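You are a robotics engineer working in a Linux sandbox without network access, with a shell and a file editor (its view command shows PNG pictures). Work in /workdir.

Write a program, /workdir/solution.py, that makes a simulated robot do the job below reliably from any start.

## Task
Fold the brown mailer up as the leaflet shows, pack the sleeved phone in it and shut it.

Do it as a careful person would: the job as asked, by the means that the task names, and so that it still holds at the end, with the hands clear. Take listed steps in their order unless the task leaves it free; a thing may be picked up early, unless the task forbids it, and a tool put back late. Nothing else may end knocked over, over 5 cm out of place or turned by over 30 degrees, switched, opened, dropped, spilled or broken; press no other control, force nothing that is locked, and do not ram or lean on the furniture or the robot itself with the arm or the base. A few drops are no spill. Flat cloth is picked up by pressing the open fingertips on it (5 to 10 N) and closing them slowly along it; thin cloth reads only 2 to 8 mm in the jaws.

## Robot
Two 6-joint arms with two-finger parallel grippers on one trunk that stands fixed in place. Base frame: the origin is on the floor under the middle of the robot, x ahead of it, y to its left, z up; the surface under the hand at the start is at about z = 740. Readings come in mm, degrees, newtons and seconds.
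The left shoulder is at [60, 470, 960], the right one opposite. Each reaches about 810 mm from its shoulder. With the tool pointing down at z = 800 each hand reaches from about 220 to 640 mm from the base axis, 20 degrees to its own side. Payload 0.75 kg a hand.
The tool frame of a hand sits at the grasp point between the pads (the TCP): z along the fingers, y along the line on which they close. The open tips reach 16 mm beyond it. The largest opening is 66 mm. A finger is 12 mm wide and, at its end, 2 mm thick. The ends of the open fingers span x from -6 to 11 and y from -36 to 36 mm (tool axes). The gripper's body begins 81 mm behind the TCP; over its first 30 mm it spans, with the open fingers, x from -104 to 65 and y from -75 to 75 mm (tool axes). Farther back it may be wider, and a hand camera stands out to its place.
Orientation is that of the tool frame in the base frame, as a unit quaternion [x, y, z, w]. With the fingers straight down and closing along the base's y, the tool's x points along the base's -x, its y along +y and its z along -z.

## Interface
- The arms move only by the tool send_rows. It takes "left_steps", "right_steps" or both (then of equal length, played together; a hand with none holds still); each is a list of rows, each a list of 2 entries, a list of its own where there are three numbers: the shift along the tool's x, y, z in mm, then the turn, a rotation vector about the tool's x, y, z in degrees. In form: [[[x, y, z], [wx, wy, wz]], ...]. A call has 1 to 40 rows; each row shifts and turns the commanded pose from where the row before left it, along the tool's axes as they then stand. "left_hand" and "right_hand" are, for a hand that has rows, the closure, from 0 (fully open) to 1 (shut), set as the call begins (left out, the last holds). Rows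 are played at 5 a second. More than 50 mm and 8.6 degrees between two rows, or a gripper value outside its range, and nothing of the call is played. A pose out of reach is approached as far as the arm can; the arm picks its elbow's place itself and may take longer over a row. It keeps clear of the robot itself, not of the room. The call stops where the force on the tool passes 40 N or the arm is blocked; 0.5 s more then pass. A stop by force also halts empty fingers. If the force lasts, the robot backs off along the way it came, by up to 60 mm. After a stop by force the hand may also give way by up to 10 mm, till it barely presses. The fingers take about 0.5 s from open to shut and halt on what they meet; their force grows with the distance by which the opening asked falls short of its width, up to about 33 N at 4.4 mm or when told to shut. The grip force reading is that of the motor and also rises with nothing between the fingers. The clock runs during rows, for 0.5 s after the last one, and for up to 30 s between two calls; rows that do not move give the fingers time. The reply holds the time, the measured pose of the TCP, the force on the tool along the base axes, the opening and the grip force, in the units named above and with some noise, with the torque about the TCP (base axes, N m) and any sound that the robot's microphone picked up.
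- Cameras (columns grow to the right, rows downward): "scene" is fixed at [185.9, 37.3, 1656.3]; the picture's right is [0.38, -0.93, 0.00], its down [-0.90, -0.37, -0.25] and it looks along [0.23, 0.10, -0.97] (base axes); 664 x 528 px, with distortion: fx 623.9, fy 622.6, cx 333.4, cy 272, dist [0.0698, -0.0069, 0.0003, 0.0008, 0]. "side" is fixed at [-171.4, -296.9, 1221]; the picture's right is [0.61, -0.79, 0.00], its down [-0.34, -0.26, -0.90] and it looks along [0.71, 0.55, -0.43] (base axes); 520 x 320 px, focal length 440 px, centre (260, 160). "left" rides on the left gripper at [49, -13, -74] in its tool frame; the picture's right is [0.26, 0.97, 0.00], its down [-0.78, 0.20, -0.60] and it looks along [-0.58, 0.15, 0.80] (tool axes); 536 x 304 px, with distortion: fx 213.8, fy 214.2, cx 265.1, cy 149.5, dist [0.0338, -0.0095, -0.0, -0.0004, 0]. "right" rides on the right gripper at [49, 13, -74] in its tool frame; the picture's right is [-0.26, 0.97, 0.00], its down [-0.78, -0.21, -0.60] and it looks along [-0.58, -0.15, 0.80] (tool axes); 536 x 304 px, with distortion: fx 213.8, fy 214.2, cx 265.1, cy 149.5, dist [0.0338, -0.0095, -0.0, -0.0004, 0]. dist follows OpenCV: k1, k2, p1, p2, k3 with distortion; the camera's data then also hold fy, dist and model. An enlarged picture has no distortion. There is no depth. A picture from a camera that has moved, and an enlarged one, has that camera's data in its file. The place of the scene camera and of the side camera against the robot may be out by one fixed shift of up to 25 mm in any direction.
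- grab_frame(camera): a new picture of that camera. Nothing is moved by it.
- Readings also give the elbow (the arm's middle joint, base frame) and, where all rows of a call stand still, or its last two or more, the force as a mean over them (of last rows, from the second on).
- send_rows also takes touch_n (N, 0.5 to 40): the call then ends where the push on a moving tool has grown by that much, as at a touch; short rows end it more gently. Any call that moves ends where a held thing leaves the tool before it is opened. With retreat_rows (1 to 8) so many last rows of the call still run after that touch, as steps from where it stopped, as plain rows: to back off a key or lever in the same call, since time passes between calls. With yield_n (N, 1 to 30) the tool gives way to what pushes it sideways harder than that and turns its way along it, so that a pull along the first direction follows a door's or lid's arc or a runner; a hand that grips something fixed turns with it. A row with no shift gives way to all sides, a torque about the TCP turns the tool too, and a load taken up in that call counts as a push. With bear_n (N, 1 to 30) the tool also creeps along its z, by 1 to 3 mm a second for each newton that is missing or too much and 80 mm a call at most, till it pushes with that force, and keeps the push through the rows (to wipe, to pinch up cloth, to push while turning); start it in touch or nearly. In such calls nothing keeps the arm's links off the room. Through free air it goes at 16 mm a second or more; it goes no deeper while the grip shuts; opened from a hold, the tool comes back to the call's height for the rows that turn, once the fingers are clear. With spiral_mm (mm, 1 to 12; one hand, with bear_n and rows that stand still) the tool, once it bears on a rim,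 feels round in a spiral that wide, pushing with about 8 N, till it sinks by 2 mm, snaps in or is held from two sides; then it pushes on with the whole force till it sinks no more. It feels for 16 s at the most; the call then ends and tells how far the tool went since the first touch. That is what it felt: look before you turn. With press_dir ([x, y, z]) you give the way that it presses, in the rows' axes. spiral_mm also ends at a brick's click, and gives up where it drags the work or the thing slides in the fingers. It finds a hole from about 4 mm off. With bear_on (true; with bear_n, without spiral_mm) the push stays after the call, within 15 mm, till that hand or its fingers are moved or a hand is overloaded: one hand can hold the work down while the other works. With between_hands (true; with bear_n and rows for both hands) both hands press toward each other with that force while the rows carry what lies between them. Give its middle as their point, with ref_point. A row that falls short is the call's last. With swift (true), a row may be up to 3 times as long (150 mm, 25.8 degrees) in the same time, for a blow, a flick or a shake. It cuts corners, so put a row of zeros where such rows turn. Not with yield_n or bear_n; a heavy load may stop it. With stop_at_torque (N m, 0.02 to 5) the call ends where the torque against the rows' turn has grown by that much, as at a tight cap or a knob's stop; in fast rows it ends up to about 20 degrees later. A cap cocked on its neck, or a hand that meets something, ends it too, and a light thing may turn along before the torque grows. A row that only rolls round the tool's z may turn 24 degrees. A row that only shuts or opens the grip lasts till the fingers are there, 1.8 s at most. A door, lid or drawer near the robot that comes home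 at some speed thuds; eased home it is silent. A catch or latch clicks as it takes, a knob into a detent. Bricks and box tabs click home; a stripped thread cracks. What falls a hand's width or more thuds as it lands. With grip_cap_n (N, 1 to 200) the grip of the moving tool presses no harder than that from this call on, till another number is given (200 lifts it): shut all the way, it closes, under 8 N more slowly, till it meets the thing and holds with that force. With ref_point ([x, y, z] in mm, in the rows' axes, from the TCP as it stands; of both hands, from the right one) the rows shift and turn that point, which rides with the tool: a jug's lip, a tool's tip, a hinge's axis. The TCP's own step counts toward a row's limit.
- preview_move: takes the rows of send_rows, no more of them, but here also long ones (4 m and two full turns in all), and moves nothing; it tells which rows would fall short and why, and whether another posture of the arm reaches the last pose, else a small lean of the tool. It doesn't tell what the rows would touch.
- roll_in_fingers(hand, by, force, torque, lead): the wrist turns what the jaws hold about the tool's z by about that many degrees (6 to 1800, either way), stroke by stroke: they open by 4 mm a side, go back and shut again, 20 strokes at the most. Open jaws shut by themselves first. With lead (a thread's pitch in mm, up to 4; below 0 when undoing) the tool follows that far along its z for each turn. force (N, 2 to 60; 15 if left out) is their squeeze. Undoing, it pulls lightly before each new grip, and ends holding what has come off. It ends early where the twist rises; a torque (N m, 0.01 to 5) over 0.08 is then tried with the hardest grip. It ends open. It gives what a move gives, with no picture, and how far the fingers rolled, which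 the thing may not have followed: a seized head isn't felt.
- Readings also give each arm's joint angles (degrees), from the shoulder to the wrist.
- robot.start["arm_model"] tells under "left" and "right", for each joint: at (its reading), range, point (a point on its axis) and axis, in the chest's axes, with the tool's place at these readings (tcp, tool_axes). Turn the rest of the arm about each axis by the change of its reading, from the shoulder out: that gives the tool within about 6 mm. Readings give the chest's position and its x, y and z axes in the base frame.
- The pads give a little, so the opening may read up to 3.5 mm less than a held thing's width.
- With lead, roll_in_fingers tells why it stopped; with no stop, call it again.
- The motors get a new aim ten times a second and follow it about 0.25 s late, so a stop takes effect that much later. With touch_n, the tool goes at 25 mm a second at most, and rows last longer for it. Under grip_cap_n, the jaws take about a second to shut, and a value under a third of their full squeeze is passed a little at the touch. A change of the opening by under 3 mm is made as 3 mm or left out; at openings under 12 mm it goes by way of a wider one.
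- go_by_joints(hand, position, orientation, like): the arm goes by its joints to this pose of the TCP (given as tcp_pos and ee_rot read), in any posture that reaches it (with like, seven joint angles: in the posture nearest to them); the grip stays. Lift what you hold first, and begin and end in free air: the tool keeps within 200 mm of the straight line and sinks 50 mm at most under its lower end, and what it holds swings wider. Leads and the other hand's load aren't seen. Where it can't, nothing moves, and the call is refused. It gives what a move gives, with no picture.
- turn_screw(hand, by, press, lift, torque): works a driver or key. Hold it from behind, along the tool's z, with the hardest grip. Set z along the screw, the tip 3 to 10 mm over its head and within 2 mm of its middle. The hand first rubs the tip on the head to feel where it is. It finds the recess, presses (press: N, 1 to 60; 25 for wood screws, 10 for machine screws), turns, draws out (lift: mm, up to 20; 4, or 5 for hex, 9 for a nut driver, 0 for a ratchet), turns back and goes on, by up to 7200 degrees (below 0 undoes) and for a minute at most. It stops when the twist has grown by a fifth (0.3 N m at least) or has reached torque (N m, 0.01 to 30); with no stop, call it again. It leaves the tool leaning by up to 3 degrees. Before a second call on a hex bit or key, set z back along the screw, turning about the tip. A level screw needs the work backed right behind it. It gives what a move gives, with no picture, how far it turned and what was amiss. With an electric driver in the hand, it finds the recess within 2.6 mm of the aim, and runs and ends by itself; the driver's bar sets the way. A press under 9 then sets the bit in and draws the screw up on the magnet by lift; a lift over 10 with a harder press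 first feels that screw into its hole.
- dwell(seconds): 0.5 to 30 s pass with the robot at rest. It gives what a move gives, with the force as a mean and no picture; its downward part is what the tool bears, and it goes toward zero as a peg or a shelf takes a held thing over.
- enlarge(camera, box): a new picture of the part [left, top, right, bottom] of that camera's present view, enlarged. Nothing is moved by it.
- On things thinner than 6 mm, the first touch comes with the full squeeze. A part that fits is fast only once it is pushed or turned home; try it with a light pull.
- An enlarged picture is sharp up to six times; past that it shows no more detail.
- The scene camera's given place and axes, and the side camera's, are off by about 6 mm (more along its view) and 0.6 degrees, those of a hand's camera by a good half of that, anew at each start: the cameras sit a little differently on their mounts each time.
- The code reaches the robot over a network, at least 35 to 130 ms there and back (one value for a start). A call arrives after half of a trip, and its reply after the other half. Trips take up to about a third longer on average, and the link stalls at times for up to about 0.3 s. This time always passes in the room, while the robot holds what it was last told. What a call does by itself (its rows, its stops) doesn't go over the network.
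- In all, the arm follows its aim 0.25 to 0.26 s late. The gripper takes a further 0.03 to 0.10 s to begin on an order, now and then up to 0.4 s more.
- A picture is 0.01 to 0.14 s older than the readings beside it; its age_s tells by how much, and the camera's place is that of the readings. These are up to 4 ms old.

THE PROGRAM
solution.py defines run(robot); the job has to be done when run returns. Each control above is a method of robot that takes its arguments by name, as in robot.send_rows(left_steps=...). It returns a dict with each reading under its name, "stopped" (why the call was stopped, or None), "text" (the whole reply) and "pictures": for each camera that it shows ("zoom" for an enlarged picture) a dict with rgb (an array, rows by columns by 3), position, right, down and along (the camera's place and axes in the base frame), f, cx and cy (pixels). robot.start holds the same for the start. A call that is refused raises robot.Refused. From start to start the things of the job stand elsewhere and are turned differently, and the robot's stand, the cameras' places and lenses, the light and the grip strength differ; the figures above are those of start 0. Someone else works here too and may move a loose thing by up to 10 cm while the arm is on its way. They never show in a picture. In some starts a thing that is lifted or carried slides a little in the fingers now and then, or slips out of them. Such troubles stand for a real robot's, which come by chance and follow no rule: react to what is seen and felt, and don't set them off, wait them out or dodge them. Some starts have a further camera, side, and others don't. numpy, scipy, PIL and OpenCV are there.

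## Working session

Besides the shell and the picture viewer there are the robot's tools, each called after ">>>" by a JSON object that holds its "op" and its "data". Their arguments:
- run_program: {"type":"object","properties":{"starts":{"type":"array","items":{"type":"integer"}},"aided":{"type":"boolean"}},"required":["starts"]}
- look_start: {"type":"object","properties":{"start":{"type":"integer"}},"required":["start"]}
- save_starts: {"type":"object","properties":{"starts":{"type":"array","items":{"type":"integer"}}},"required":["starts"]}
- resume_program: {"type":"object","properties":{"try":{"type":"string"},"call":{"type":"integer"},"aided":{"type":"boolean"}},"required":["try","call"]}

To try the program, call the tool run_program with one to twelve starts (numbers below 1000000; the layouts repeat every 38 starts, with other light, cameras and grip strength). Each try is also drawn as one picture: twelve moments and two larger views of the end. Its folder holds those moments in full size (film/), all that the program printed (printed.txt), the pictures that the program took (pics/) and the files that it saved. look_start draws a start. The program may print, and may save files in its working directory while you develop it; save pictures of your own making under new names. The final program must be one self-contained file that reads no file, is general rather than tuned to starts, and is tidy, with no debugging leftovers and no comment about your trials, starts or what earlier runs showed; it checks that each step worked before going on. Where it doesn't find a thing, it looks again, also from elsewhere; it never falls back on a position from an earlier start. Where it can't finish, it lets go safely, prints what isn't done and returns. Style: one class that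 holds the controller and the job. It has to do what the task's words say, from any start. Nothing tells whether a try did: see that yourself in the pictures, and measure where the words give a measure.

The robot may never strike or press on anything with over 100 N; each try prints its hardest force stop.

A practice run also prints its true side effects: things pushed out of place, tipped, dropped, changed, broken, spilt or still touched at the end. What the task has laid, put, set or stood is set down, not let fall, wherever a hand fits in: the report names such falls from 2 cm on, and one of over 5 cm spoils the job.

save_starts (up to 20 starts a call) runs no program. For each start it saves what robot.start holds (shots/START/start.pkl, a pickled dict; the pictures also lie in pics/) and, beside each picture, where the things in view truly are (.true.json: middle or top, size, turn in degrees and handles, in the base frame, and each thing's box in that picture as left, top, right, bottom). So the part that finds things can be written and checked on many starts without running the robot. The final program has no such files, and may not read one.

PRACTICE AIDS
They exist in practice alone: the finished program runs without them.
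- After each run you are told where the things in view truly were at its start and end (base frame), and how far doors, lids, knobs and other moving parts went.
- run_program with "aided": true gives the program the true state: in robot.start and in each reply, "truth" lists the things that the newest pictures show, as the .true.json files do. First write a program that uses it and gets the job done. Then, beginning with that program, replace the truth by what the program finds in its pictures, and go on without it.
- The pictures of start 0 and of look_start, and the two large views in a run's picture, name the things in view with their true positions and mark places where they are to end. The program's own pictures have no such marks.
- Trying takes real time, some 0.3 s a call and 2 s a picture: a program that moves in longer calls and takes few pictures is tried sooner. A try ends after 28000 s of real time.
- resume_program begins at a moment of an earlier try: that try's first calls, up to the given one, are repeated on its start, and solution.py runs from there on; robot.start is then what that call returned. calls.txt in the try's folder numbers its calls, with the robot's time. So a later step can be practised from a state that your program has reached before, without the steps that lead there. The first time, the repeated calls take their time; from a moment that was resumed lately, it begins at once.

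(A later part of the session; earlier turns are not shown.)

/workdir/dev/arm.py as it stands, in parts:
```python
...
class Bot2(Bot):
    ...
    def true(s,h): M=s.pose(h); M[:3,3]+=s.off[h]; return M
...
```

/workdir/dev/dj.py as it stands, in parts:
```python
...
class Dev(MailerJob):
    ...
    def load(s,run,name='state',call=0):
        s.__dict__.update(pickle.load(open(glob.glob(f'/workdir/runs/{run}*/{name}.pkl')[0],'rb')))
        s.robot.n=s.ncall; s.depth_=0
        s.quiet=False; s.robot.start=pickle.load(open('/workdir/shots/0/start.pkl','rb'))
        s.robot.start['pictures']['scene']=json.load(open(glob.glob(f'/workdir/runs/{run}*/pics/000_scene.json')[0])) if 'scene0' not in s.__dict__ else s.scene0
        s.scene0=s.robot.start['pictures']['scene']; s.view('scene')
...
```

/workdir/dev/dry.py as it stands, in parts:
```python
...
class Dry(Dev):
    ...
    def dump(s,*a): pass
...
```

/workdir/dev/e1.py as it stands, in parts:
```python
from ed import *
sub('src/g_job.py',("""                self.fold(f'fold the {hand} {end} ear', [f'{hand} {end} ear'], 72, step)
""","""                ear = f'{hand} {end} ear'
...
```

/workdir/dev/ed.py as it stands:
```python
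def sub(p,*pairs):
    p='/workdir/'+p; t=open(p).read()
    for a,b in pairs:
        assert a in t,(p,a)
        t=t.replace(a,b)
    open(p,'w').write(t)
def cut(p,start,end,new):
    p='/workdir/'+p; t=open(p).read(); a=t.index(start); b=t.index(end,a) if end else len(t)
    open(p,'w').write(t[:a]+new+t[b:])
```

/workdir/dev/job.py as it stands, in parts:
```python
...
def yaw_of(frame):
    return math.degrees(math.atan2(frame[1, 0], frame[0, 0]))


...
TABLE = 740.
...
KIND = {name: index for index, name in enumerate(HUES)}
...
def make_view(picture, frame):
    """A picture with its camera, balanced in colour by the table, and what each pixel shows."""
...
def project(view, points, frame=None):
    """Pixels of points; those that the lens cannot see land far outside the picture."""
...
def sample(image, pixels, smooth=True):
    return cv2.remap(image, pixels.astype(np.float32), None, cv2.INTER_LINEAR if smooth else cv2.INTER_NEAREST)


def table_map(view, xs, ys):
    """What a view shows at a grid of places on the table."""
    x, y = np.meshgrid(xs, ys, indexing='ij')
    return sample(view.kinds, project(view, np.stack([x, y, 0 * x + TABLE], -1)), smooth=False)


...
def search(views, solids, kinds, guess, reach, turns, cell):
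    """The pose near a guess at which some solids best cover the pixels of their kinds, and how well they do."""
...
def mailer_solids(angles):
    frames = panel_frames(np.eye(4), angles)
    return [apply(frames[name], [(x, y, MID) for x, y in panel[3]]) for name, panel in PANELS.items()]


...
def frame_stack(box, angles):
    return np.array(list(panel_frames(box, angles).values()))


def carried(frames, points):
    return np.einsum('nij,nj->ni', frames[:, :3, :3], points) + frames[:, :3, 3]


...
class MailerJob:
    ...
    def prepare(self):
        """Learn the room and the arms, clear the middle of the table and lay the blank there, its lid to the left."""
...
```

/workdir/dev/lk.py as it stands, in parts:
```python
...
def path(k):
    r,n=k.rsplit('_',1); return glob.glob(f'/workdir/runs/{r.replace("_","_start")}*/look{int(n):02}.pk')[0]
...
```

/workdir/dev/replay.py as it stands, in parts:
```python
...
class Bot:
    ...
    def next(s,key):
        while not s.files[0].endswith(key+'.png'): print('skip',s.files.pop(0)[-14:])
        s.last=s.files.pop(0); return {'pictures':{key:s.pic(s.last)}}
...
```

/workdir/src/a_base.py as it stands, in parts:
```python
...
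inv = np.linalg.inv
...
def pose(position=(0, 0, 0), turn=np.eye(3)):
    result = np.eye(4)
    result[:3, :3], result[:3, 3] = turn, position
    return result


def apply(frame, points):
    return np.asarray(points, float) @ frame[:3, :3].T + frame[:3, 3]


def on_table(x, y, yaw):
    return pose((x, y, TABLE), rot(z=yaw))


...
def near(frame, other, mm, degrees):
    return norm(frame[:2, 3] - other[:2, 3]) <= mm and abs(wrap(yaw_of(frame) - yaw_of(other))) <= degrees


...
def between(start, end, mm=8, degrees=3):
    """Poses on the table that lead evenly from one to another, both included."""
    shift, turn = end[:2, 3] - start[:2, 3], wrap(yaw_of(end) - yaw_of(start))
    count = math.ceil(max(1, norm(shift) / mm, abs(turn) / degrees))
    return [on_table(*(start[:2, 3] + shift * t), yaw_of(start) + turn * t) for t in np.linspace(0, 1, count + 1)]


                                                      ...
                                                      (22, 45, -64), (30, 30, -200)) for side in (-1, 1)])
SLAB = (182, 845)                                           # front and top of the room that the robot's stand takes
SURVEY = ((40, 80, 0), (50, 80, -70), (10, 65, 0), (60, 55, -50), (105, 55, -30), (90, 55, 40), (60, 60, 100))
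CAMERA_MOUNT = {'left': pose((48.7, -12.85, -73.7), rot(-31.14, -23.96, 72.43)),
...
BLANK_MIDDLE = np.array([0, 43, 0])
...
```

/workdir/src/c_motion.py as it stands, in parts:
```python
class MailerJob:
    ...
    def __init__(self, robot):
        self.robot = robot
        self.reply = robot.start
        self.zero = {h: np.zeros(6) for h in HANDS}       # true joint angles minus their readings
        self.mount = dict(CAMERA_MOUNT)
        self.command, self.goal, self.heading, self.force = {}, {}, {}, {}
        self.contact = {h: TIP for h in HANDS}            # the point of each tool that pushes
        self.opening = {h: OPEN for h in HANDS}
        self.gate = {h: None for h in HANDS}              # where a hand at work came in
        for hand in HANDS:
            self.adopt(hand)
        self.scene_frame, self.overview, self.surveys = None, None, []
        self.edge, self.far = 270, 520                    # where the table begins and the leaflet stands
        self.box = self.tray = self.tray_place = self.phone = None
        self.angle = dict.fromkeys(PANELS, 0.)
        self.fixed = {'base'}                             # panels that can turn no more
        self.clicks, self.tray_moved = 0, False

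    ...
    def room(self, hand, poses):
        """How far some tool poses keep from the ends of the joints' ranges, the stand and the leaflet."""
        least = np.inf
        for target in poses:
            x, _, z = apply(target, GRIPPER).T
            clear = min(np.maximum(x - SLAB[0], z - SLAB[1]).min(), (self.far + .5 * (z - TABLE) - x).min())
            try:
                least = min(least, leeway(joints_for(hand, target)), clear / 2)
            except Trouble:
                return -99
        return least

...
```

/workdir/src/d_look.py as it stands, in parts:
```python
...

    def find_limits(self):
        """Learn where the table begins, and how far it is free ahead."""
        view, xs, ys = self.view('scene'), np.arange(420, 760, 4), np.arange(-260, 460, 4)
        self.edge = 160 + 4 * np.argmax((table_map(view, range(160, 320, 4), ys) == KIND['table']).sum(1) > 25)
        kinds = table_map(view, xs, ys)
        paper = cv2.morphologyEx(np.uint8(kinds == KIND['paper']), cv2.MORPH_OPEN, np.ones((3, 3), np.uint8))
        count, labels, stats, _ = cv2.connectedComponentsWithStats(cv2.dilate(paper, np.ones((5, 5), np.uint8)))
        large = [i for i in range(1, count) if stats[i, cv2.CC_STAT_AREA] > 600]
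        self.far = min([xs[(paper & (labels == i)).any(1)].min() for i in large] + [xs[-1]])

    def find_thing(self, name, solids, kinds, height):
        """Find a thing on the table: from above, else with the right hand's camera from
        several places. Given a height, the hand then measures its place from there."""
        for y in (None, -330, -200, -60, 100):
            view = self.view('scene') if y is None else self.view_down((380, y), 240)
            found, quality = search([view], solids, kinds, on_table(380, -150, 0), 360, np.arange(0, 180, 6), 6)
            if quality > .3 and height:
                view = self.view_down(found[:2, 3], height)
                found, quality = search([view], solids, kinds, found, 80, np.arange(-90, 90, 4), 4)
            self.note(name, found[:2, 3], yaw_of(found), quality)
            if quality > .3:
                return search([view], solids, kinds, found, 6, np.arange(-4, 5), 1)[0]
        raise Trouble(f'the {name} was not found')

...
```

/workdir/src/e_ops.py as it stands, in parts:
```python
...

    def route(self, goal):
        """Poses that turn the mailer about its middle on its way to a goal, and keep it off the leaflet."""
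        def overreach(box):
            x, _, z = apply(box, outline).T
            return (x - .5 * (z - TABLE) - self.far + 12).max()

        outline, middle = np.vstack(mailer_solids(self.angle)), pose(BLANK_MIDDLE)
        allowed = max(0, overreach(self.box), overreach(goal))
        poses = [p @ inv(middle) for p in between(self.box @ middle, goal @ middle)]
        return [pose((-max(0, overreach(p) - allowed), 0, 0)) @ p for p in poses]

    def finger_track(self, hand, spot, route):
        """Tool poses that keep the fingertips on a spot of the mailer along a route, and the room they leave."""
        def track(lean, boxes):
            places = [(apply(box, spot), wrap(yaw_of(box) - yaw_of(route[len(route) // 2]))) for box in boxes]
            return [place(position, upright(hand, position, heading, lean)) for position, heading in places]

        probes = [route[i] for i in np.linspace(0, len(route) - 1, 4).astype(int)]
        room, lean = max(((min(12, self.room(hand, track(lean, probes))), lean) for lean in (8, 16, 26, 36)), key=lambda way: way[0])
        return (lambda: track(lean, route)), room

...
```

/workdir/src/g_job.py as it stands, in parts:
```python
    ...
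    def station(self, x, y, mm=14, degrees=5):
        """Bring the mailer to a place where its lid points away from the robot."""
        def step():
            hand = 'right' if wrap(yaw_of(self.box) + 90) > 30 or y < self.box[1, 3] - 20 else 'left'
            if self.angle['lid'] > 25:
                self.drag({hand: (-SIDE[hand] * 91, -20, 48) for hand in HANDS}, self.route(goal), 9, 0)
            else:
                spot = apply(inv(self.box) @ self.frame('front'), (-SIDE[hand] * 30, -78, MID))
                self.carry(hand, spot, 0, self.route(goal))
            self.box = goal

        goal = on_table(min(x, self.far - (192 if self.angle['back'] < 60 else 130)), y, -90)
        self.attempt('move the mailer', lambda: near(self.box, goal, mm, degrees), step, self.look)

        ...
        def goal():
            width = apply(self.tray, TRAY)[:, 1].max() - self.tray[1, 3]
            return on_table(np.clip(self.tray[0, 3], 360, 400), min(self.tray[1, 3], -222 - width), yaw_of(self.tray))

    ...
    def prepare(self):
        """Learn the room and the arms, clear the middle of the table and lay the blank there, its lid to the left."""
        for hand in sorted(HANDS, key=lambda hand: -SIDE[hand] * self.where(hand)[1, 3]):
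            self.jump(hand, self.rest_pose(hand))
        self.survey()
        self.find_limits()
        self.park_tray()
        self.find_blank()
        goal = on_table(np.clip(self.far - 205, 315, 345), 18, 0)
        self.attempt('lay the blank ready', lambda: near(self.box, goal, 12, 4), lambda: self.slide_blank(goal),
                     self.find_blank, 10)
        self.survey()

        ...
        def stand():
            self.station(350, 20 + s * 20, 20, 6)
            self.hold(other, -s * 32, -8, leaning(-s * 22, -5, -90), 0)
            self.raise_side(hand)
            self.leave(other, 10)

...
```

```bash
cd /workdir/dev; cat dry.py t4.py t3.py ed.py; ls /tmp/scenes.pk; ls ../runs | tail -20
```

```text
"""offline dry run: reach and clearances"""
from dj import *
from scipy.spatial import cKDTree
def _loft(secs,step):
    P=[]
    for (s0,*a),(s1,*b) in zip(secs,secs[1:]):
        for t in np.linspace(0,1,max(2,int((s1-s0)/step)+1)):
            x0,x1,y0,y1=np.array(a)*(1-t)+np.array(b)*t; z=16-(s0+(s1-s0)*t)
            xs=np.linspace(x0,x1,max(2,int((x1-x0)/step)+1)); ys=np.linspace(y0,y1,max(2,int((y1-y0)/step)+1))
            P+=[(x,y,z) for i,x in enumerate(xs) for j,y in enumerate(ys) if t in(0,1) or i in(0,len(xs)-1) or j in(0,len(ys)-1)]
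    return np.array(P)
FING=_loft([(0,-2.5,9.5,0,2),(52,-20,17,3.2,25),(80,-30,22,5,31),(97,-30,25,5,31)],4)
def _body(g):
    return np.vstack([_loft(s,9) for s in ([(97,-35,25,-75,75),(125,-35,25,-75,75)],[(125,-30,30,-30,30),(216,-30,30,-30,30)],[(105,-104,-60,-23,23),(160,-104,-60,-23,23)],
      [(130,-60,-30,-15,15),(170,-60,-30,-15,15)],[(90,42,65,-13*g-12,-13*g+12),(115,25,65,-13*g-12,-13*g+12)])])
BODY={h:_body(SIDE[h]) for h in HANDS}
def fingers(w): return np.vstack([FING+[0,w/2,0],(FING+[0,w/2,0])*[1,-1,1]])
def poly_dist(P,o):
    a=np.array(o,float); b=np.roll(a,-1,0); e=b-a; keep=(e*e).sum(1)>1e-9; a=a[keep]; e=e[keep]; b=b[keep]
    d=P[:,None,:2]-a; t=np.clip((d*e).sum(2)/(e*e).sum(1),0,1); r=np.linalg.norm(d-t[...,None]*e,axis=2).min(1)
    y=P[:,None,1]; ins=(((a[:,1]>y)!=(b[:,1]>y))&(d[...,0]<e[:,0]*d[...,1]/np.where(e[:,1]==0,1e-9,e[:,1]))).sum(1)%2==1
    return np.hypot(np.where(ins,0,r),np.maximum(0,abs(P[:,2]-1.4)-1.4))
def panels_dist(P,F,skip=(),far=30):
    best=(far,'')
    for n,(_,_,_,o) in PANELS.items():
        if n in skip: continue
        L=apply(inv(F[n]),P); o=np.array(o); m=(abs(L[:,2])<best[0]+3)&(L[:,:2]>o.min(0)-best[0]).all(1)&(L[:,:2]<o.max(0)+best[0]).all(1)
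        if m.any():
            d=poly_dist(L[m],o).min()
            if d<best[0]: best=(d,n)
    return best
def cloud(h,M,w):
    f=fingers(w); b=apply(M,BODY[h])
    try:
        q=joints_for(h,M); F=links(h,q); arm=np.linspace(F[2][:3,3],F[4][:3,3],16); b=np.vstack([b,arm-[0,0,25],arm+[0,25,0],arm-[0,25,0]])
    except Trouble: q=None
    return apply(M,f[f[:,2]<10]),b,q
def report(h,M,w,box,ang,skip=()):
    F=panel_frames(box,ang); f,b,q=cloud(h,M,w); A=np.vstack([f,b])
    flat=tuple(n for n in PANELS if F[n][2,2]>.999 and abs(F[n][2,3]-TABLE)<2)
    slab=np.hypot(np.maximum(0,A[:,0]-170),np.maximum(0,np.maximum(A[:,2]-833,785-A[:,2]))).min()
    return dict(f=panels_dist(f,F,tuple(skip)+flat),b=panels_dist(b,F),tab=b[:,2].min()-740,slab=slab,q=q,xmax=A[:,0].max())
def apart(Ml,wl,Mr,wr):
    a=np.vstack(cloud('left',Ml,wl)[:2]); b=np.vstack(cloud('right',Mr,wr)[:2]); return cKDTree(a).query(b,distance_upper_bound=99)[0].min().clip(0,99)
def show(r): return f"fing {r['f'][0]:.0f} {SH(r['f'][1])} body {r['b'][0]:.0f} {SH(r['b'][1])} tab {r['tab']:.0f} slab {r['slab']:.0f} xmax {r['xmax']:.0f} q {None if r['q'] is None else np.round(r['q']).astype(int).tolist()}"
class Dry(Dev):
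    skip=(); quiet=True; every=2
    def __init__(s,box,angle={}):
        s._g={h:joints_for(h,s.rest_pose(h)) for h in HANDS}; s.goal={}
        class R: Refused=KeyError; start={h+'_opening':66 for h in HANDS}
        super().__init__(R); s.box=box; s.angle.update(angle); s.worst={}; s.rows=0
    def read_pose(s,h): return tool_pose(h,s.goal.get(h,s._g[h]))
    def commands(s,h,path,forces=None):
        o=OTHER[h]
        for q in list(path)[::-s.every]:
            M=tool_pose(h,q); r=report(h,M,s.opening[h],s.box,s.angle,s.skip)
            for k,v in (('fing',r['f']),('body',r['b']),('tab',(r['tab'],'')),('slab',(r['slab'],'')),('-x',(-r['xmax'],'')),('lee',(leeway(q),f'j{1+np.argmin(np.minimum(q-JOINT_RANGE[:,0],JOINT_RANGE[:,1]-q))}')),
                ('hands',(apart(*((M,s.opening[h],s.wanted(o),s.opening[o]) if h=='left' else (s.wanted(o),s.opening[o],M,s.opening[h]))),''))):
                if k not in s.worst or v[0]<s.worst[k][0]: s.worst[k]=(v[0],h[0]+':'+SH(v[1]))
        s.rows+=len(path); return super().commands(h,path,forces)
    def send(s,c,**k):
        for h in HANDS: s.reply[h+'_opening']=s.opening[h]+(10 if k.get('grip_cap_n',200)<200 else 0) if getattr(s,'what','')!='pack the phone' else 55; s.reply[h+'_opening']=s.reply[h+'_opening'] or 2; s.reply[h+'_gripper_force']=8; s.reply[h+'_ft_force']=np.array([0,0,30.])
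    def jump(s,h,M): s.goal[h]=s.solve(h,M)
    def check_still(s): pass
    def dump(s,*a): pass
    def trace(s,*a): pass
    def look(s,*a): pass
    def wait(s,t): s.rows+=5*t
    def dbg(s,tag,*a,**k): s.mark(tag)
    def mark(s,tag=''):
        if s.worst: print(f'{tag:10}',' | '.join(f'{k} {v:.0f} {n}' for k,(v,n) in s.worst.items()),f'| t {s.rows/5:.0f}')
        s.worst={}
"""dry run of the whole job after prepare, with random outcomes"""
from dry import *
import sys,collections
class D(Dry):
    every=4
    def __init__(s,rng,far):
        s.rng=rng; U=rng.uniform
        super().__init__(on_table(np.clip(far-205,315,345)+U(-9,9),18+U(-9,9),U(-4,4))); s.far=far
        s.tray_place=on_table(U(300,450),U(-250,0),U(0,180)); s.tray=s.phone=on_table(U(360,400),U(-350,-300),yaw_of(s.tray_place))
    def dbg(s,*a,**k): pass
    def note(s,*a): pass
    def find_tray(s): pass
    def find_phone(s,h=None): h and s.view_down(s.phone[:2,3],170)
    def view(s,n): pass
    def withdraw(s): raise SystemError
    def attempt(s,what,done,step,look,tries=3):
        if done(): return
        s.what=what; U=s.rng.uniform
        try: step()
        except Trouble as t:
            import traceback; FAIL[what+': '+str(t)+' @'+'/'.join(f.name for f in traceback.extract_tb(t.__traceback__)[1:4])].append((round(s.far),*s.box[:2,3].round(),round(yaw_of(s.box))))
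            for h in HANDS: s.gate[h]=None; s.jump(h,s.rest_pose(h)); s.opening[h]=66
        A=s.angle; h='left' if 'left' in what else 'right'
        if what=='lift the front wall': A['front']=U(8,18)
        if what=='lift the tuck flap': A['tuck']=U(8,18)
        if what=='raise the front wall': A['front']=U(83,92); A['left front ear']=A['right front ear']=U(-24,0)
        if what=='lift the back wall': A['back']=U(36,54); A['lid']=U(0,3)
        if what=='raise the back wall': A['back']=U(83,90); A['lid']=U(0,10)
        if what.endswith(' ear'): A[what[9:]]=U(74,90)
        if 'side flap' in what: A[h+' inner']=U(9,20)
        if what.endswith('side wall') and 'raise' in what: A[h+' outer']=U(36,46); A[h+' top']=U(45,55); A[h+' inner']=U(14,24)
        if 'latch' in what: A[h+' outer']=A[h+' top']=A[h+' inner']=90; A['front']=U(84,90); A['back']=U(82,90)
        if 'wing' in what: A[h+' wing']=U(80,95)
        if what=='bend the tuck flap': A['tuck']=U(44,60)
        if what=='lower the lid': A['lid']=U(34,48)
        if what=='shut the lid': A['lid']=90; A['tuck']=90
        if what=='pack the phone': s.phone=s.box
        if what not in('move the mailer',): s.box=s.box@pose((U(-3,3),U(-3,3),0),rot(z=U(-1.5,1.5)))
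        W=WORST[what]
        for k,v in s.worst.items():
            if k not in W or v[0]<W[k][0]: W[k]=v
        s.worst={}; TIME[what]=s.rows/5; s.rows=0
    def carry(s,h,spot,az,route,*a):
        super().carry(h,spot,az,route,*a); U=s.rng.uniform
        if a: s.tray=route[-1]
        else: s.box=route[-1]@pose((U(-8,8),U(-8,8),0),rot(z=U(-4,4)))
    def drag(s,spots,route,*a): super().drag(spots,route,*a); s.box=route[-1]
FAIL=collections.defaultdict(list); WORST=collections.defaultdict(dict); TIME={}
if len(sys.argv)>2: D.commands=MailerJob.commands
for i in range(int(sys.argv[1])):
    rng=np.random.default_rng(i); j=D(rng,[512,724,560,620][i%4])
    for st in (j.raise_walls,j.fold_ears,j.fold_sides,j.pack_phone,j.shut_lid,j.return_tray): st()
for w,W in WORST.items(): print(f'{w:32}',' | '.join(f'{k} {v:.0f} {n}' for k,(v,n) in W.items() if k not in('fing',)),f't {TIME[w]:.0f}')
for k,v in FAIL.items(): print(len(v),k,np.array(v[:4]).astype(int).tolist())
from dry import *
import json,time
def layout(i):
    s=pickle.load(open(f'/workdir/shots/{i}/start.pkl','rb')); T={}
    for f in glob.glob(f'/workdir/shots/{i}/pics/*.true.json'):
        for t in json.load(open(f))['things']: T[t['name']]=t
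    B=fit_truth(T); p=s['pictures']['scene']; v=make_view(p,camera_frame(p))
    b,q=search([v],mailer_solids({}),('card',),on_table(380,100,0),300,np.arange(0,360,4),6); flat=dict.fromkeys(PANELS,0.)
    b2,*_=fit([v],b,flat,dict(box=(20,5),camera=(.1,.01)),(8,4,2,2)); v.frame=B@inv(b2)@v.frame; ph=T['sleeved phone']
    return B,on_table(*ph['centre'][:2],ph['yaw']),v
if __name__=='__main__':
  for i in map(int,sys.argv[1:]) if (sys:=__import__('sys')).argv[1:] else range(38):
    B,tr,v=layout(i); j=Dry(B); j.every=3; j.view=lambda n:v; j.dbg=lambda *a:0; j.note=lambda *a:0; j.find_limits(); o=f'{i} far {j.far} '
    j.find_blank=lambda:v; n={h:0 for h in HANDS}
    def loc(h): n[h]+=1; return [(h,0,0)]
    j.locate_camera=loc; j.adjust=lambda s:0; j.survey(); j.mark(o+str(list(n.values())))
    j.tray=j.phone=tr; j.find_tray=j.find_phone=lambda:0; carry=j.carry
    def c2(h,spot,az,route,*a): carry(h,spot,az,route,*a); j.tray=route[-1]
    j.carry=c2; j.park_tray(); j.mark('  tray'); drag=j.drag; L=[]
    def d2(spots,route,*a): drag(spots,route,*a); j.box=route[-1]; L.append((len(spots),round(yaw_of(j.box)),round(min(apply(r,np.vstack(mailer_solids({})))[:,0].min() for r in route))))
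    j.drag=d2
    try: j.lay_blank()
    except Trouble: print('  [FAIL',L)
    j.worst={k:v for k,v in j.worst.items() if k in('slab','lee','hands')}; j.mark(f'  [{i} e{j.edge} {round(yaw_of(B))} {L}')
def sub(p,*pairs):
    p='/workdir/'+p; t=open(p).read()
    for a,b in pairs:
        assert a in t,(p,a)
        t=t.replace(a,b)
    open(p,'w').write(t)
def cut(p,start,end,new):
    p='/workdir/'+p; t=open(p).read(); a=t.index(start); b=t.index(end,a) if end else len(t)
    open(p,'w').write(t[:a]+new+t[b:])
/tmp/scenes.pk
094_start58
094_start59
094_start60
095_start57
096_start61
096_start62
096_start63
096_start64
096_start65
096_start66
097_start67
097_start68
097_start69
097_start70
097_start71
097_start72
097_start73
097_start74
097_start75
098_start71
```

```bash
cd /workdir/dev; cat t16.py; cat ../runs/097_start71/out.txt | head -70
```

```text
from dj import *
tiles=[]; out={}
for n in range(38):
    s=pickle.load(open(f'/workdir/shots/{n}/start.pkl','rb')); p=s['pictures']['scene']; v=make_view(p,camera_frame(p))
    t=json.load(open(glob.glob(f'/workdir/shots/{n}/pics/*scene.true.json')[0])); T={x['name']:x for x in (t if isinstance(t,list) else t['things'])}
    b=fit_truth(T); A=dict.fromkeys(PANELS,0.)
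    seen,*_=fit([v],search([v],mailer_solids({}),('card',),b,90,np.arange(-4,5),3)[0],A,{'box':(20,5),'camera':(.1,.01)},(6,3,2))
    v.frame=b@inv(seen)@v.frame; _,_,(v.frame,),_=fit([v],b,A,{'box':(.01,.01),'camera':(15,.6)},(3,2,2))
    xs,ys=np.arange(800,100,-4),np.arange(560,-500,-4); x,y=np.meshgrid(xs,ys,indexing='ij')
    im=np.clip(sample(v.rgb,project(v,np.stack([x,y,0*x+TABLE],-1))),0,255).astype(np.uint8)[...,::-1].copy()
    im[75,::3]=(0,0,255); im[::3,140]=(0,0,255); im[50,::6]=(0,255,255); cv2.putText(im,str(n),(2,14),0,.5,(255,255,255))
    tiles.append(im); out[n]=(p,v.frame,b)
pickle.dump(out,open('/tmp/scenes.pk','wb'))
tiles+=[im*0]*2
cv2.imwrite('/workdir/v.png',np.vstack([np.hstack(tiles[i:i+5]) for i in range(0,40,5)]))
adjust 0.34 [ 1.2  0.  -0.2 -2.3  1.7  0.1  1.   4.8  4.1 -0.1 -0.2 -0.2 -0.4  0.4 -0.2  0.7  2.4  2.  -1.4 -1.9  1.4  0.1  0.2  0.2 -5.7 11.3 -0.2]
GAUGE [-6.2 -0.8] -0.37
tray [ 324. -108.] 86.0 0.84
  true [0.1 2.1] 0
STEP slide the tray aside 0
phone [ 320. -108.] 84.0 0.67
tray [ 362. -294.] 86.0 0.84
  true [2.3 1.3] 0
STEP lay the blank ready 0
lay the blank ready: once more
STEP lay the blank ready 1
lay the blank ready: once more
STEP lay the blank ready 2
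adjust 0.39 [ 0.8  0.1  0.1 -2.3  1.6 -0.3  1.1  5.2  2.9 -0.2 -0.2 -0.1 -0.4  0.3 -0.3  0.7  2.4  2.  -1.3 -2.5  4.   0.2  0.2  0.2 -8.3 11.  -0.2 -0.   2.2 -0. ]
GAUGE [-6.9  1.9] -0.32
DUMP prepare 197
STEP lift the front wall 0
LOOK1 1.00 [313.  29.] -1.2 e[ 0.3 -0.1] 0.1 front 13/14
STEP lift the tuck flap 0
LOOK2 1.00 [312.  13.] -2.3 e[ 0.7 -1.8] -0.0 tuck 11/12
STEP raise the front wall 0
LOOK3 0.97 [313.  10.] -1.6 e[ 0.4 -0.8] -0.2 front 90/89 Lfe -20/-20 Rfe -21/-20
STEP lift the back wall 0
LOOK4 0.91 [313.  11.] -1.8 e[ 0.8 -2. ] 0.1 back 45/45 tuck 17/17
STEP raise the back wall 0
STEP move the mailer 0
LOOK5 0.89 [282.  69.] -89.7 e[1.  1.7] -0.1 front 87/88 Lfe -20/-60
LOOK6 0.95 [277.  69.] -88.0 e[1.7 1. ] 0.0 back 87/86 Lfe -21/-60 Lbe -8/-8 Rbe -8
DUMP raise_walls 381
STEP fold the right back ear 0
STEP move the mailer 0
LOOK7 0.90 [341.  17.] -89.7 e[1.  0.8] -0.0 Lfe -21/-60
LOOK8 0.89 [343.  14.] -89.5 e[0.7 0.9] 0.1 back 81 Lfe -22/-60 Rbe 82/82
STEP fold the right front ear 0
LOOK9 0.90 [344.  13.] -89.4 e[0.9 0.6] 0.2 front 82 Lfe -22/-60 Rfe 86/85
STEP fold the left back ear 0
LOOK10 0.89 [346.  15.] -89.9 e[0.9 1. ] 0.1 Lfe -22/-60 Lbe 88/88
STEP fold the left front ear 0
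STOP stopped in row 5 (left hand): the force on the tool changed by as much
fold the left front ear: stopped in row 5 (left hand): the force on the tool changed by as much as was asked; the commanded pose now lies on the row's line, as far along as the tool got
LOOK11 0.96 [345.  16.] -90.5 e[1. 1.] 0.1 Lfe -59/-59
fold the left front ear: once more
STEP fold the left front ear 1
STOP stopped in row 3 (left hand): the force on the tool changed by as much
fold the left front ear: stopped in row 3 (left hand): the force on the tool changed by as much as was asked; the commanded pose now lies on the row's line, as far along as the tool got
LOOK12 0.96 [345.  19.] -91.8 e[1.1 0.9] 0.1 front 88 Lfe -59/-60
fold the left front ear: once more
STEP fold the left front ear 2
STOP stopped in row 4 (left hand): the force on the tool changed by as much
fold the left front ear: stopped in row 4 (left hand): the force on the tool changed by as much as was asked; the commanded pose now lies on the row's line, as far along as the tool got
LOOK13 0.96 [346.  21.] -93.7 e[0.8 0.8] -0.1 Lfe -60/-60
fold the left front ear: once more
STEP fold the left front ear 3
STOP stopped in row 4 (left hand): the force on the tool changed by as much
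fold the left front ear: stopped in row 4 (left hand): the force on the tool changed by as much as was asked; the commanded pose now lies on the row's line, as far along as the tool got
LOOK14 0.95 [348.  23.] -93.8 e[0.6 0.6] 0.2 Lfe -60/-60
fold the left front ear: once more
STEP fold the left front ear 4
STOP stopped in row 4 (left hand): the force on the tool changed by as much
fold the left front ear: stopped in row 4 (left hand): the force on the tool changed by as much as was asked; the commanded pose now lies on the row's line, as far along as the tool got
LOOK15 0.95 [350.  25.] -95.1 e[0.6 0.8] 0.2 Lfe -60/-60
fold the left front ear: once more
STEP fold the left front ear 5
STOP stopped in row 4 (left hand): the force on the tool changed by as much
fold the left front ear: stopped in row 4 (left hand): the force on the tool changed by as much as was asked; the commanded pose now lies on the row's line, as far along as the tool got
LOOK16 0.94 [352.  27.] -97.2 e[0.7 0.8] -0.1 Lfe -60/-60
NOT DONE could not fold the left front ear
DUMP fail 610
```

```bash
cd /workdir/dev; python3 - <<'E'
from dj import *
for n in (0,19,33):
    for f in sorted(glob.glob(f'/workdir/shots/{n}/pics/*.true.json')):
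        t=json.load(open(f)); 
        print(n,f[-22:],[x for x in t['things'] if 'mailer' not in x['name'] and 'phone' not in x['name'] and 'tray' not in x['name']])
S=pickle.load(open('/tmp/scenes.pk','rb'))
ACROSS=np.arange(-400,600,2); xs=np.arange(420,760,2)
for n,(p,fr,b) in S.items():
    v=make_view(p,fr)
    paper=cv2.morphologyEx(np.uint8(table_map(v,xs,ACROSS)==KIND['paper']),cv2.MORPH_OPEN,np.ones((3,3),np.uint8))
    count,labels,stats,_=cv2.connectedComponentsWithStats(cv2.dilate(paper,np.ones((9,9),np.uint8)))
    taken=np.zeros_like(paper)
    for i in range(1,count):
        if stats[i,cv2.CC_STAT_AREA]>2400: cv2.fillConvexPoly(taken,cv2.convexHull(cv2.findNonZero(paper&(labels==i))),1)
    taken[-1]=1; far=xs[taken.argmax(0)]
    print(n,far.min(),ACROSS[far.argmin()],far[50:450:20],[int(a) for a in stats[1:,4] if a>800])
E
```

```text
0 ics/000_left.true.json []
0 cs/000_right.true.json []
0 cs/000_scene.true.json []
0 ics/000_side.true.json []
19 ics/000_left.true.json []
19 cs/000_right.true.json []
19 cs/000_scene.true.json []
19 ics/000_side.true.json []
33 ics/000_left.true.json []
33 cs/000_right.true.json []
33 cs/000_scene.true.json []
33 ics/000_side.true.json []
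0 570 -36 [758 758 758 758 732 592 578 570 574 578 582 588 592 598 602 608 722 758 758 758] [18764]
1 588 124 [758 758 758 758 758 758 758 758 758 758 674 590 596 604 612 618 626 634 642 650] [14545]
2 592 346 [758 758 758 758 758 758 684 662 654 646 638 656 698 758 758 664 596 728 758 758] [3658, 5511]
3 678 -26 [758 758 758 758 758 758 704 678 678 678 678 678 678 678 678 678 678 758 758 758] [8218]
4 574 330 [758 758 758 758 758 758 758 750 702 654 634 624 614 604 592 582 574 714 758 758] [9799]
5 540 402 [758 758 758 758 758 758 758 758 758 574 570 566 562 558 554 550 546 542 540 544] [23334]
6 620 466 [758 758 758 758 758 758 758 758 758 758 758 758 696 682 670 662 652 642 632 622] [8743]
7 664 -104 [758 758 758 758 758 664 668 676 682 688 696 702 710 718 724 732 758 758 758 758] [7031]
8 588 -44 [758 758 758 758 758 758 758 588 590 594 596 598 600 602 606 608 610 628 716 758] [17633]
9 702 384 [758 758 758 758 758 758 758 758 758 756 750 742 736 730 722 716 710 704 730 758] [3719]
10 560 24 [758 758 758 758 758 758 758 680 568 562 568 576 584 592 600 608 674 758 758 758] [14731, 1287]
11 574 188 [758 758 758 758 758 758 758 758 636 598 580 578 576 574 574 622 758 758 758 758] [13855, 972]
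12 606 46 [758 758 758 758 758 758 758 758 722 606 610 614 618 622 626 630 636 640 758 758] [12202]
13 584 398 [758 758 758 758 758 758 758 758 636 628 622 618 612 606 600 596 592 586 584 648] [17260]
14 562 42 [758 758 758 758 758 758 758 758 618 566 576 588 598 610 622 634 644 656 668 758] [15562]
15 546 -66 [758 758 758 758 744 628 546 554 564 572 580 590 598 608 616 626 638 758 758 758] [19695]
16 724 174 [758 758 758 758 738 734 734 732 730 728 728 726 724 724 758 758 758 758 758 758] [3774]
17 580 -134 [758 758 758 758 590 584 594 602 612 622 632 642 652 664 674 758 758 758 758 758] [13662]
18 578 -74 [758 758 758 758 758 632 580 592 604 616 628 640 652 664 678 690 758 758 758 758] [13646]
19 544 28 [758 758 758 758 678 594 554 550 546 548 558 568 578 588 600 612 758 758 758 758] [20840]
20 624 -40 [758 758 758 758 758 758 686 626 636 648 660 672 684 694 730 758 758 758 758 758] [6985]
21 598 264 [758 758 758 758 758 758 686 672 658 646 638 628 618 610 600 608 624 658 706 758] [14329]
22 578 302 [758 758 758 758 758 758 666 650 638 628 618 610 602 594 586 580 610 682 758 758] [15626]
23 680 2 [758 758 758 758 758 758 758 758 680 682 686 690 694 698 702 706 710 716 728 758] [5532]
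24 630 -20 [758 758 758 758 758 758 688 630 638 648 658 668 678 688 698 708 718 758 758 758] [9374]
25 626 222 [758 758 758 758 698 690 682 674 666 658 650 642 634 628 644 694 748 758 758 758] [10842]
26 624 122 [758 758 758 758 758 708 634 632 630 628 626 624 624 650 758 758 758 758 758 758] [10545]
27 586 208 [758 758 758 758 628 624 620 614 610 604 600 594 590 586 610 684 758 758 758 758] [16489]
28 552 72 [758 758 758 758 758 758 758 758 750 588 554 556 560 564 568 574 580 586 592 598] [20201]
29 606 362 [758 758 758 758 758 758 758 680 672 664 656 648 640 634 626 618 610 610 694 758] [12825]
30 652 322 [758 758 758 758 758 758 758 682 678 674 668 664 660 656 654 654 652 662 726 758] [9533]
31 592 -174 [758 758 680 600 596 604 612 620 626 634 642 650 656 664 758 758 758 758 758 758] [13627]
32 542 226 [758 758 758 758 608 600 592 586 578 572 564 556 550 544 560 686 758 758 758 758] [20240]
33 484 -24 [758 758 758 758 714 602 524 484 494 506 518 532 544 558 572 586 598 758 758 758] [25264]
34 598 126 [758 758 758 672 662 652 642 632 622 614 604 600 620 640 714 758 758 758 758 758] [12504]
35 622 274 [758 758 758 758 758 758 640 638 636 632 630 628 626 624 624 622 622 694 758 758] [13824]
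36 594 370 [758 758 758 758 758 758 758 680 640 634 628 622 618 612 606 602 598 594 650 758] [15331]
37 590 14 [758 758 758 758 758 758 758 742 590 596 604 610 616 622 630 638 646 654 668 758] [14222]
```

```bash
cd /workdir/dev; python3 - <<'E'
from dj import *
S=pickle.load(open('/tmp/scenes.pk','rb'))
ACROSS=np.arange(-300,500,2); xs=np.arange(420,760,2); tiles=[]
for n in (33,19,2,11,15,28):
    p,fr,b=S[n]; v=make_view(p,fr)
    paper=np.uint8(table_map(v,xs,ACROSS)==KIND['paper'])
    x,y=np.meshgrid(xs,ACROSS,indexing='ij')
    im=np.clip(sample(v.rgb,project(v,np.stack([x,y,0*x+TABLE],-1))),0,255).astype(np.uint8)[...,::-1].copy()
    im2=im.copy(); im2[paper>0]=(0,0,255)
    tiles.append(np.hstack([im[::-1,::-1],im2[::-1,::-1]]))
cv2.imwrite('/workdir/v.png',np.vstack(tiles))
E
```

```text
(no output)
```

View /workdir/v.png

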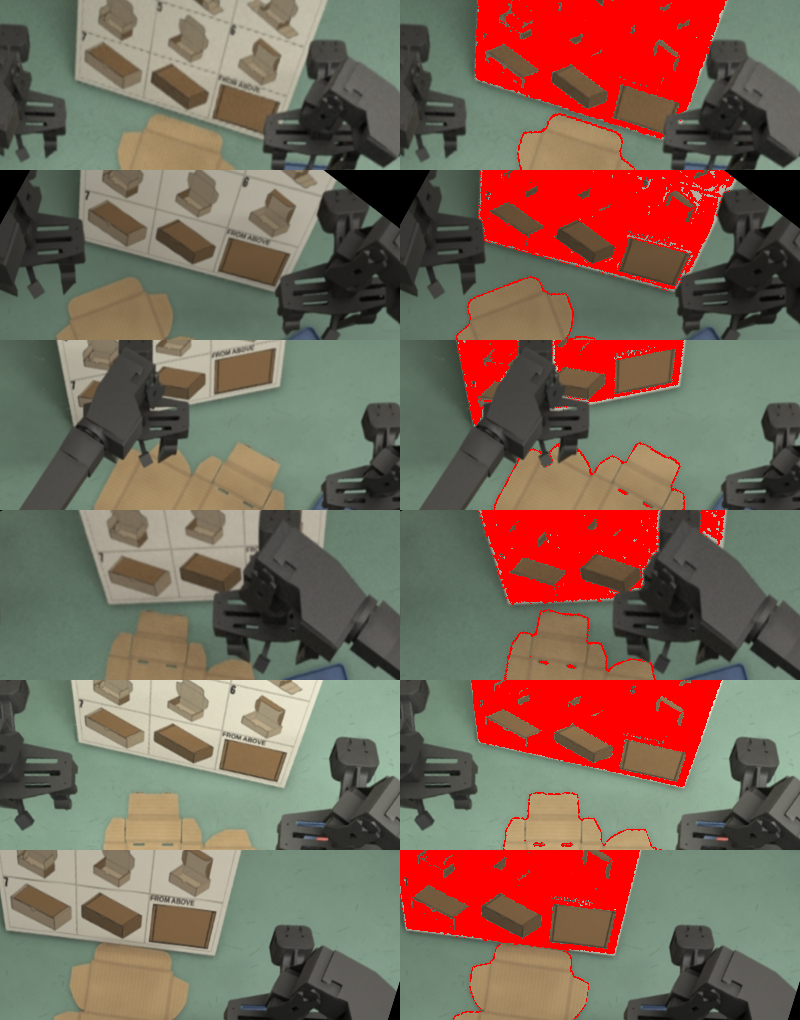

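```bash
cd /workdir/dev; cp -r ../src ../src_ctx12; python3 - <<'E'
from ed import *
sub('src/a_base.py',("SLAB = (182, 845)                                           # front and top of the room that the robot's stand takes\n",
"STAND = (182, 845)                                          # front and top of the room that the robot's stand takes\nACROSS = np.arange(-400, 600, 2)                            # places across the table, from right to left\n"))
sub('src/c_motion.py',("self.edge, self.far = 270, 520                    # where the table begins and the leaflet stands",
"self.edge = 270                                   # where the table begins\n        self.far = np.full(len(ACROSS), 520)              # how far ahead it is free"),
("np.maximum(x - SLAB[0], z - SLAB[1]).min(), (self.far + .5 * (z - TABLE) - x).min())","np.maximum(x - STAND[0], z - STAND[1]).min(), (self.far.min() + .5 * (z - TABLE) - x).min())"))
cut('src/d_look.py','    def find_limits','    def find_thing','''    def find_limits(self):
        """Learn where the table begins, and where the leaflet stands on it."""
        view, xs = self.view('scene'), np.arange(420, 760, 2)
        self.edge = 160 + 4 * np.argmax((table_map(view, range(160, 320, 4), ACROSS) == KIND['table']).sum(1) > 50)
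        paper = np.uint8(table_map(view, xs, ACROSS) == KIND['paper'])
        for x, y, _ in apply(self.box, RIM_POINT):          # the blurred rim of the card has the hue of paper
            cv2.circle(paper, (round((y - ACROSS[0]) / 2), round((x - xs[0]) / 2)), 4, 0, -1)
        paper = cv2.morphologyEx(paper, cv2.MORPH_OPEN, np.ones((3, 3), np.uint8))
        count, labels, stats, _ = cv2.connectedComponentsWithStats(cv2.dilate(paper, np.ones((9, 9), np.uint8)))
        taken = np.zeros_like(paper)
        taken[-1] = 1
        for label in range(1, count):
            if stats[label, cv2.CC_STAT_AREA] > 2400:
                cv2.fillConvexPoly(taken, cv2.convexHull(cv2.findNonZero(paper & (labels == label))), 1)
        self.far = xs[cv2.dilate(taken, np.ones((1, 13), np.uint8)).argmax(0)]

''')
cut('src/e_ops.py','    def route(self','    def finger_track','''    def keep_clear(self, poses, angles):
        """Poses of the mailer, shifted as little as will keep it off the leaflet, and its raised parts off the stand."""
        def limits(box, aside):
            x, y, z = apply(box, outline).T
            most = (np.interp(y + aside, ACROSS, self.far) + .5 * (z - TABLE) - x).min() - 10
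            return (STAND[0] - 4 - x[z > TABLE + 20]).max(initial=-200), most

        def cost(aside):
            return abs(aside) + 20 * max(0, *(least - most for least, most in (limits(box, aside) for box in poses)))

        outline = carried(frame_stack(np.eye(4), angles)[RIM_PANEL], RIM_POINT)
        aside = min(range(-30, 171, 10), key=cost)
        shifts = [max(least, min(0, most)) for least, most in (limits(box, aside) for box in poses)]
        return [pose((shift, aside, 0)) @ box for shift, box in zip(shifts, poses)]

    def route(self, goal):
        """Poses that turn the mailer about its middle on its way to a goal."""
        middle = pose(BLANK_MIDDLE)
        poses = self.keep_clear([p @ inv(middle) for p in between(self.box @ middle, goal @ middle)], self.angle)
        return [self.box] + [p for a, b in zip([self.box] + poses, poses + [goal]) if not near(a, b, 1, .2)
                             for p in between(a, b, 12, 4)[1:]]

''')
sub('src/g_job.py',("""        goal = on_table(min(x, self.far - (192 if self.angle['back'] < 60 else 130)), y, -90)
""","""        goal, = self.keep_clear([on_table(min(x, self.far.min() - 125), y, -90)], self.angle)
"""),
("""        goal = on_table(np.clip(self.far - 205, 315, 345), 18, 0)
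""","""        goal, = self.keep_clear([on_table(345, 18, 0)], {'front': 90})
"""))
E
grep -n "SLAB" ../src/*.py *.py | grep -v "^job\|^final"; grep -n "" ../runs/097_start71/calls.txt | sed -n 50,75p | cut -c1-150; ls ../runs/097_start71/pics | head -50 | tr '\n' ' '
```

```text
50:50 78.0 s grab_frame
51:51 81.5 s send_rows
52:52 82.5 s send_rows
53:53 82.6 s grab_frame
54:54 86.1 s send_rows
55:55 86.9 s go_by_joints
56:56 87.1 s grab_frame
57:57 91.7 s send_rows
58:58 93.3 s send_rows
59:59 93.3 s grab_frame
60:60 95.3 s send_rows
61:61 97.5 s send_rows
62:62 103.2 s send_rows
63:63 104.8 s send_rows
64:64 106.6 s send_rows
65:65 108.2 s send_rows
66:66 112.2 s send_rows
67:67 113.0 s go_by_joints
68:68 113.1 s grab_frame
69:69 117.2 s send_rows
70:70 118.2 s send_rows
71:71 118.3 s grab_frame
72:72 122.3 s send_rows
73:73 123.1 s go_by_joints
74:74 124.3 s dwell
75:75 124.4 s grab_frame
000_left.json 000_left.png 000_right.json 000_right.png 000_scene.json 000_scene.png 000_side.json 000_side.png 003_scene.json 003_scene.png 006_left.json 006_left.png 010_left.json 010_left.png 013_left.json 013_left.png 017_left.json 017_left.png 020_left.json 020_left.png 024_left.json 024_left.png 030_right.json 030_right.png 034_right.json 034_right.png 037_right.json 037_right.png 041_right.json 041_right.png 045_right.json 045_right.png 049_right.json 049_right.png 054_right.json 054_right.png 058_scene.json 058_scene.png 059_scene.json 059_scene.png 060_scene.json 060_scene.png 063_right.json 063_right.png 067_scene.json 067_scene.png 071_scene.json 071_scene.png 082_scene.json 082_scene.png 
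```

```bash
cd /workdir/dev; python3 - <<'E'
from ed import *
sub('src/d_look.py',("""        self.edge = 160 + 4 * np.argmax((table_map(view, range(160, 320, 4), ACROSS) == KIND['table']).sum(1) > 50)
""","""        nearby = table_map(view, range(160, 320, 4), range(-260, 460, 4))
        self.edge = 160 + 4 * np.argmax((nearby == KIND['table']).sum(1) > 25)
"""))
E
cat > t17.py <<'E'
"""find_limits on real pictures -> /tmp/fars.pk"""
from dry import *
import os,re
from PIL import Image
out={}; tiles=[]
for d in sorted(glob.glob('/workdir/runs/09[0-7]_*')):
    if not os.path.exists(d+'/prepare.pkl'): continue
    st=pickle.load(open(d+'/prepare.pkl','rb')); n=int(d.split('start')[1])%38
    ids=sorted(int(os.path.basename(f)[:3]) for f in glob.glob(d+'/pics/*_scene.png') if len(os.path.basename(f))==13)
    i=next(i for i in ids if i>20 and i-1 in ids and i+1 in ids)
    p=json.load(open(f'{d}/pics/{i:03}_scene.json')); p['rgb']=np.array(Image.open(f'{d}/pics/{i:03}_scene.png').convert('RGB'))
    v=make_view(p,st['scene_frame']); j=Dry(st['surveys'][0][0]); j.view=lambda n:v
    j.box,*_=fit([v],search([v],mailer_solids({}),('card',),j.box,60,np.arange(-4,5),3)[0],j.angle,{'box':(20,5),'camera':(.1,.01)},(6,3,2))
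    j.find_limits(); out[n]=(j.edge,j.far)
    g,=j.keep_clear([on_table(345,18,0)],{'front':90}); j.box=g; j.angle.update({'front':88,'back':45,'tuck':15,'left front ear':-21,'right front ear':-21})
    g2,=j.keep_clear([on_table(min(318,j.far.min()-125),70,-90)],j.angle); r=j.route(g2)
    print(d[-11:],n,st['edge'],j.edge,st['far'],j.far.min(),ACROSS[j.far.argmin()],g[:2,3],g2[:2,3],len(r),[(int(b[0,3]),int(b[1,3]),int(yaw_of(b))) for b in r[::len(r)//5]])
pickle.dump(out,open('/tmp/fars.pk','wb'))
E
python3 t17.py
```

```text
092_start51 13 180 184 580 580 380 [345.  18.] [318.  70.] 31 [(345, 18, 0), (334, 21, -18), (330, 29, -36), (319, 41, -54), (316, 54, -72), (318, 70, -90)]
092_start52 14 184 188 560 558 30 [345.  18.] [318.  70.] 31 [(345, 18, 0), (334, 21, -18), (330, 29, -36), (319, 41, -54), (316, 54, -72), (318, 70, -90)]
092_start53 15 180 180 548 546 -80 [345.  18.] [318.  70.] 31 [(345, 18, 0), (334, 21, -18), (330, 29, -36), (319, 41, -54), (316, 54, -72), (318, 70, -90)]
092_start54 16 272 272 720 722 128 [345.  18.] [318.  70.] 31 [(345, 18, 0), (334, 21, -18), (330, 29, -36), (319, 41, -54), (316, 54, -72), (318, 70, -90)]
094_start55 17 168 164 580 578 -142 [345.  18.] [318.  70.] 31 [(345, 18, 0), (334, 21, -18), (330, 29, -36), (319, 41, -54), (316, 54, -72), (318, 70, -90)]
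094_start56 18 160 160 580 576 -86 [345.  18.] [318.  70.] 31 [(345, 18, 0), (334, 21, -18), (330, 29, -36), (319, 41, -54), (316, 54, -72), (318, 70, -90)]
094_start57 19 184 184 520 510 -68 [317.2  28. ] [318.  70.] 41 [(317, 28, 0), (323, 88, -9), (331, 94, -33), (313, 106, -57), (314, 123, -81), (318, 70, -90)]
094_start58 20 216 216 620 618 -52 [345.  18.] [318.  70.] 31 [(345, 18, 0), (334, 21, -18), (330, 29, -36), (319, 41, -54), (316, 54, -72), (318, 70, -90)]
094_start59 21 232 232 596 590 286 [345.  18.] [318.  70.] 31 [(345, 18, 0), (334, 21, -18), (330, 29, -36), (319, 41, -54), (316, 54, -72), (318, 70, -90)]
094_start60 22 192 192 576 572 290 [345.  18.] [318.  70.] 31 [(345, 18, 0), (334, 21, -18), (330, 29, -36), (319, 41, -54), (316, 54, -72), (318, 70, -90)]
097_start67 29 224 220 608 606 348 [345.  18.] [318.  70.] 31 [(345, 18, 0), (334, 21, -18), (330, 29, -36), (319, 41, -54), (316, 54, -72), (318, 70, -90)]
097_start68 30 224 220 652 648 316 [345.  18.] [318.  70.] 31 [(345, 18, 0), (334, 21, -18), (330, 29, -36), (319, 41, -54), (316, 54, -72), (318, 70, -90)]
097_start69 31 176 176 616 590 -190 [345.  18.] [318.  70.] 31 [(345, 18, 0), (334, 21, -18), (330, 29, -36), (319, 41, -54), (316, 54, -72), (318, 70, -90)]
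097_start70 32 188 188 548 546 202 [345.  18.] [318.  70.] 31 [(345, 18, 0), (334, 21, -18), (330, 29, -36), (319, 41, -54), (316, 54, -72), (318, 70, -90)]
097_start71 33 180 180 472 472 -60 [317.2 158. ] [318.  70.] 47 [(317, 158, 0), (317, 243, -3), (332, 210, -29), (313, 184, -57), (315, 164, -84), (318, 81, -90)]
097_start72 34 196 192 580 576 176 [345.  18.] [318.  70.] 31 [(345, 18, 0), (334, 21, -18), (330, 29, -36), (319, 41, -54), (316, 54, -72), (318, 70, -90)]
097_start73 35 176 176 624 620 306 [345.  18.] [318.  70.] 31 [(345, 18, 0), (334, 21, -18), (330, 29, -36), (319, 41, -54), (316, 54, -72), (318, 70, -90)]
097_start74 36 176 180 592 590 368 [345.  18.] [318.  70.] 31 [(345, 18, 0), (334, 21, -18), (330, 29, -36), (319, 41, -54), (316, 54, -72), (318, 70, -90)]
097_start75 37 172 172 584 582 -2 [345.  18.] [318.  70.] 31 [(345, 18, 0), (334, 21, -18), (330, 29, -36), (319, 41, -54), (316, 54, -72), (318, 70, -90)]
```

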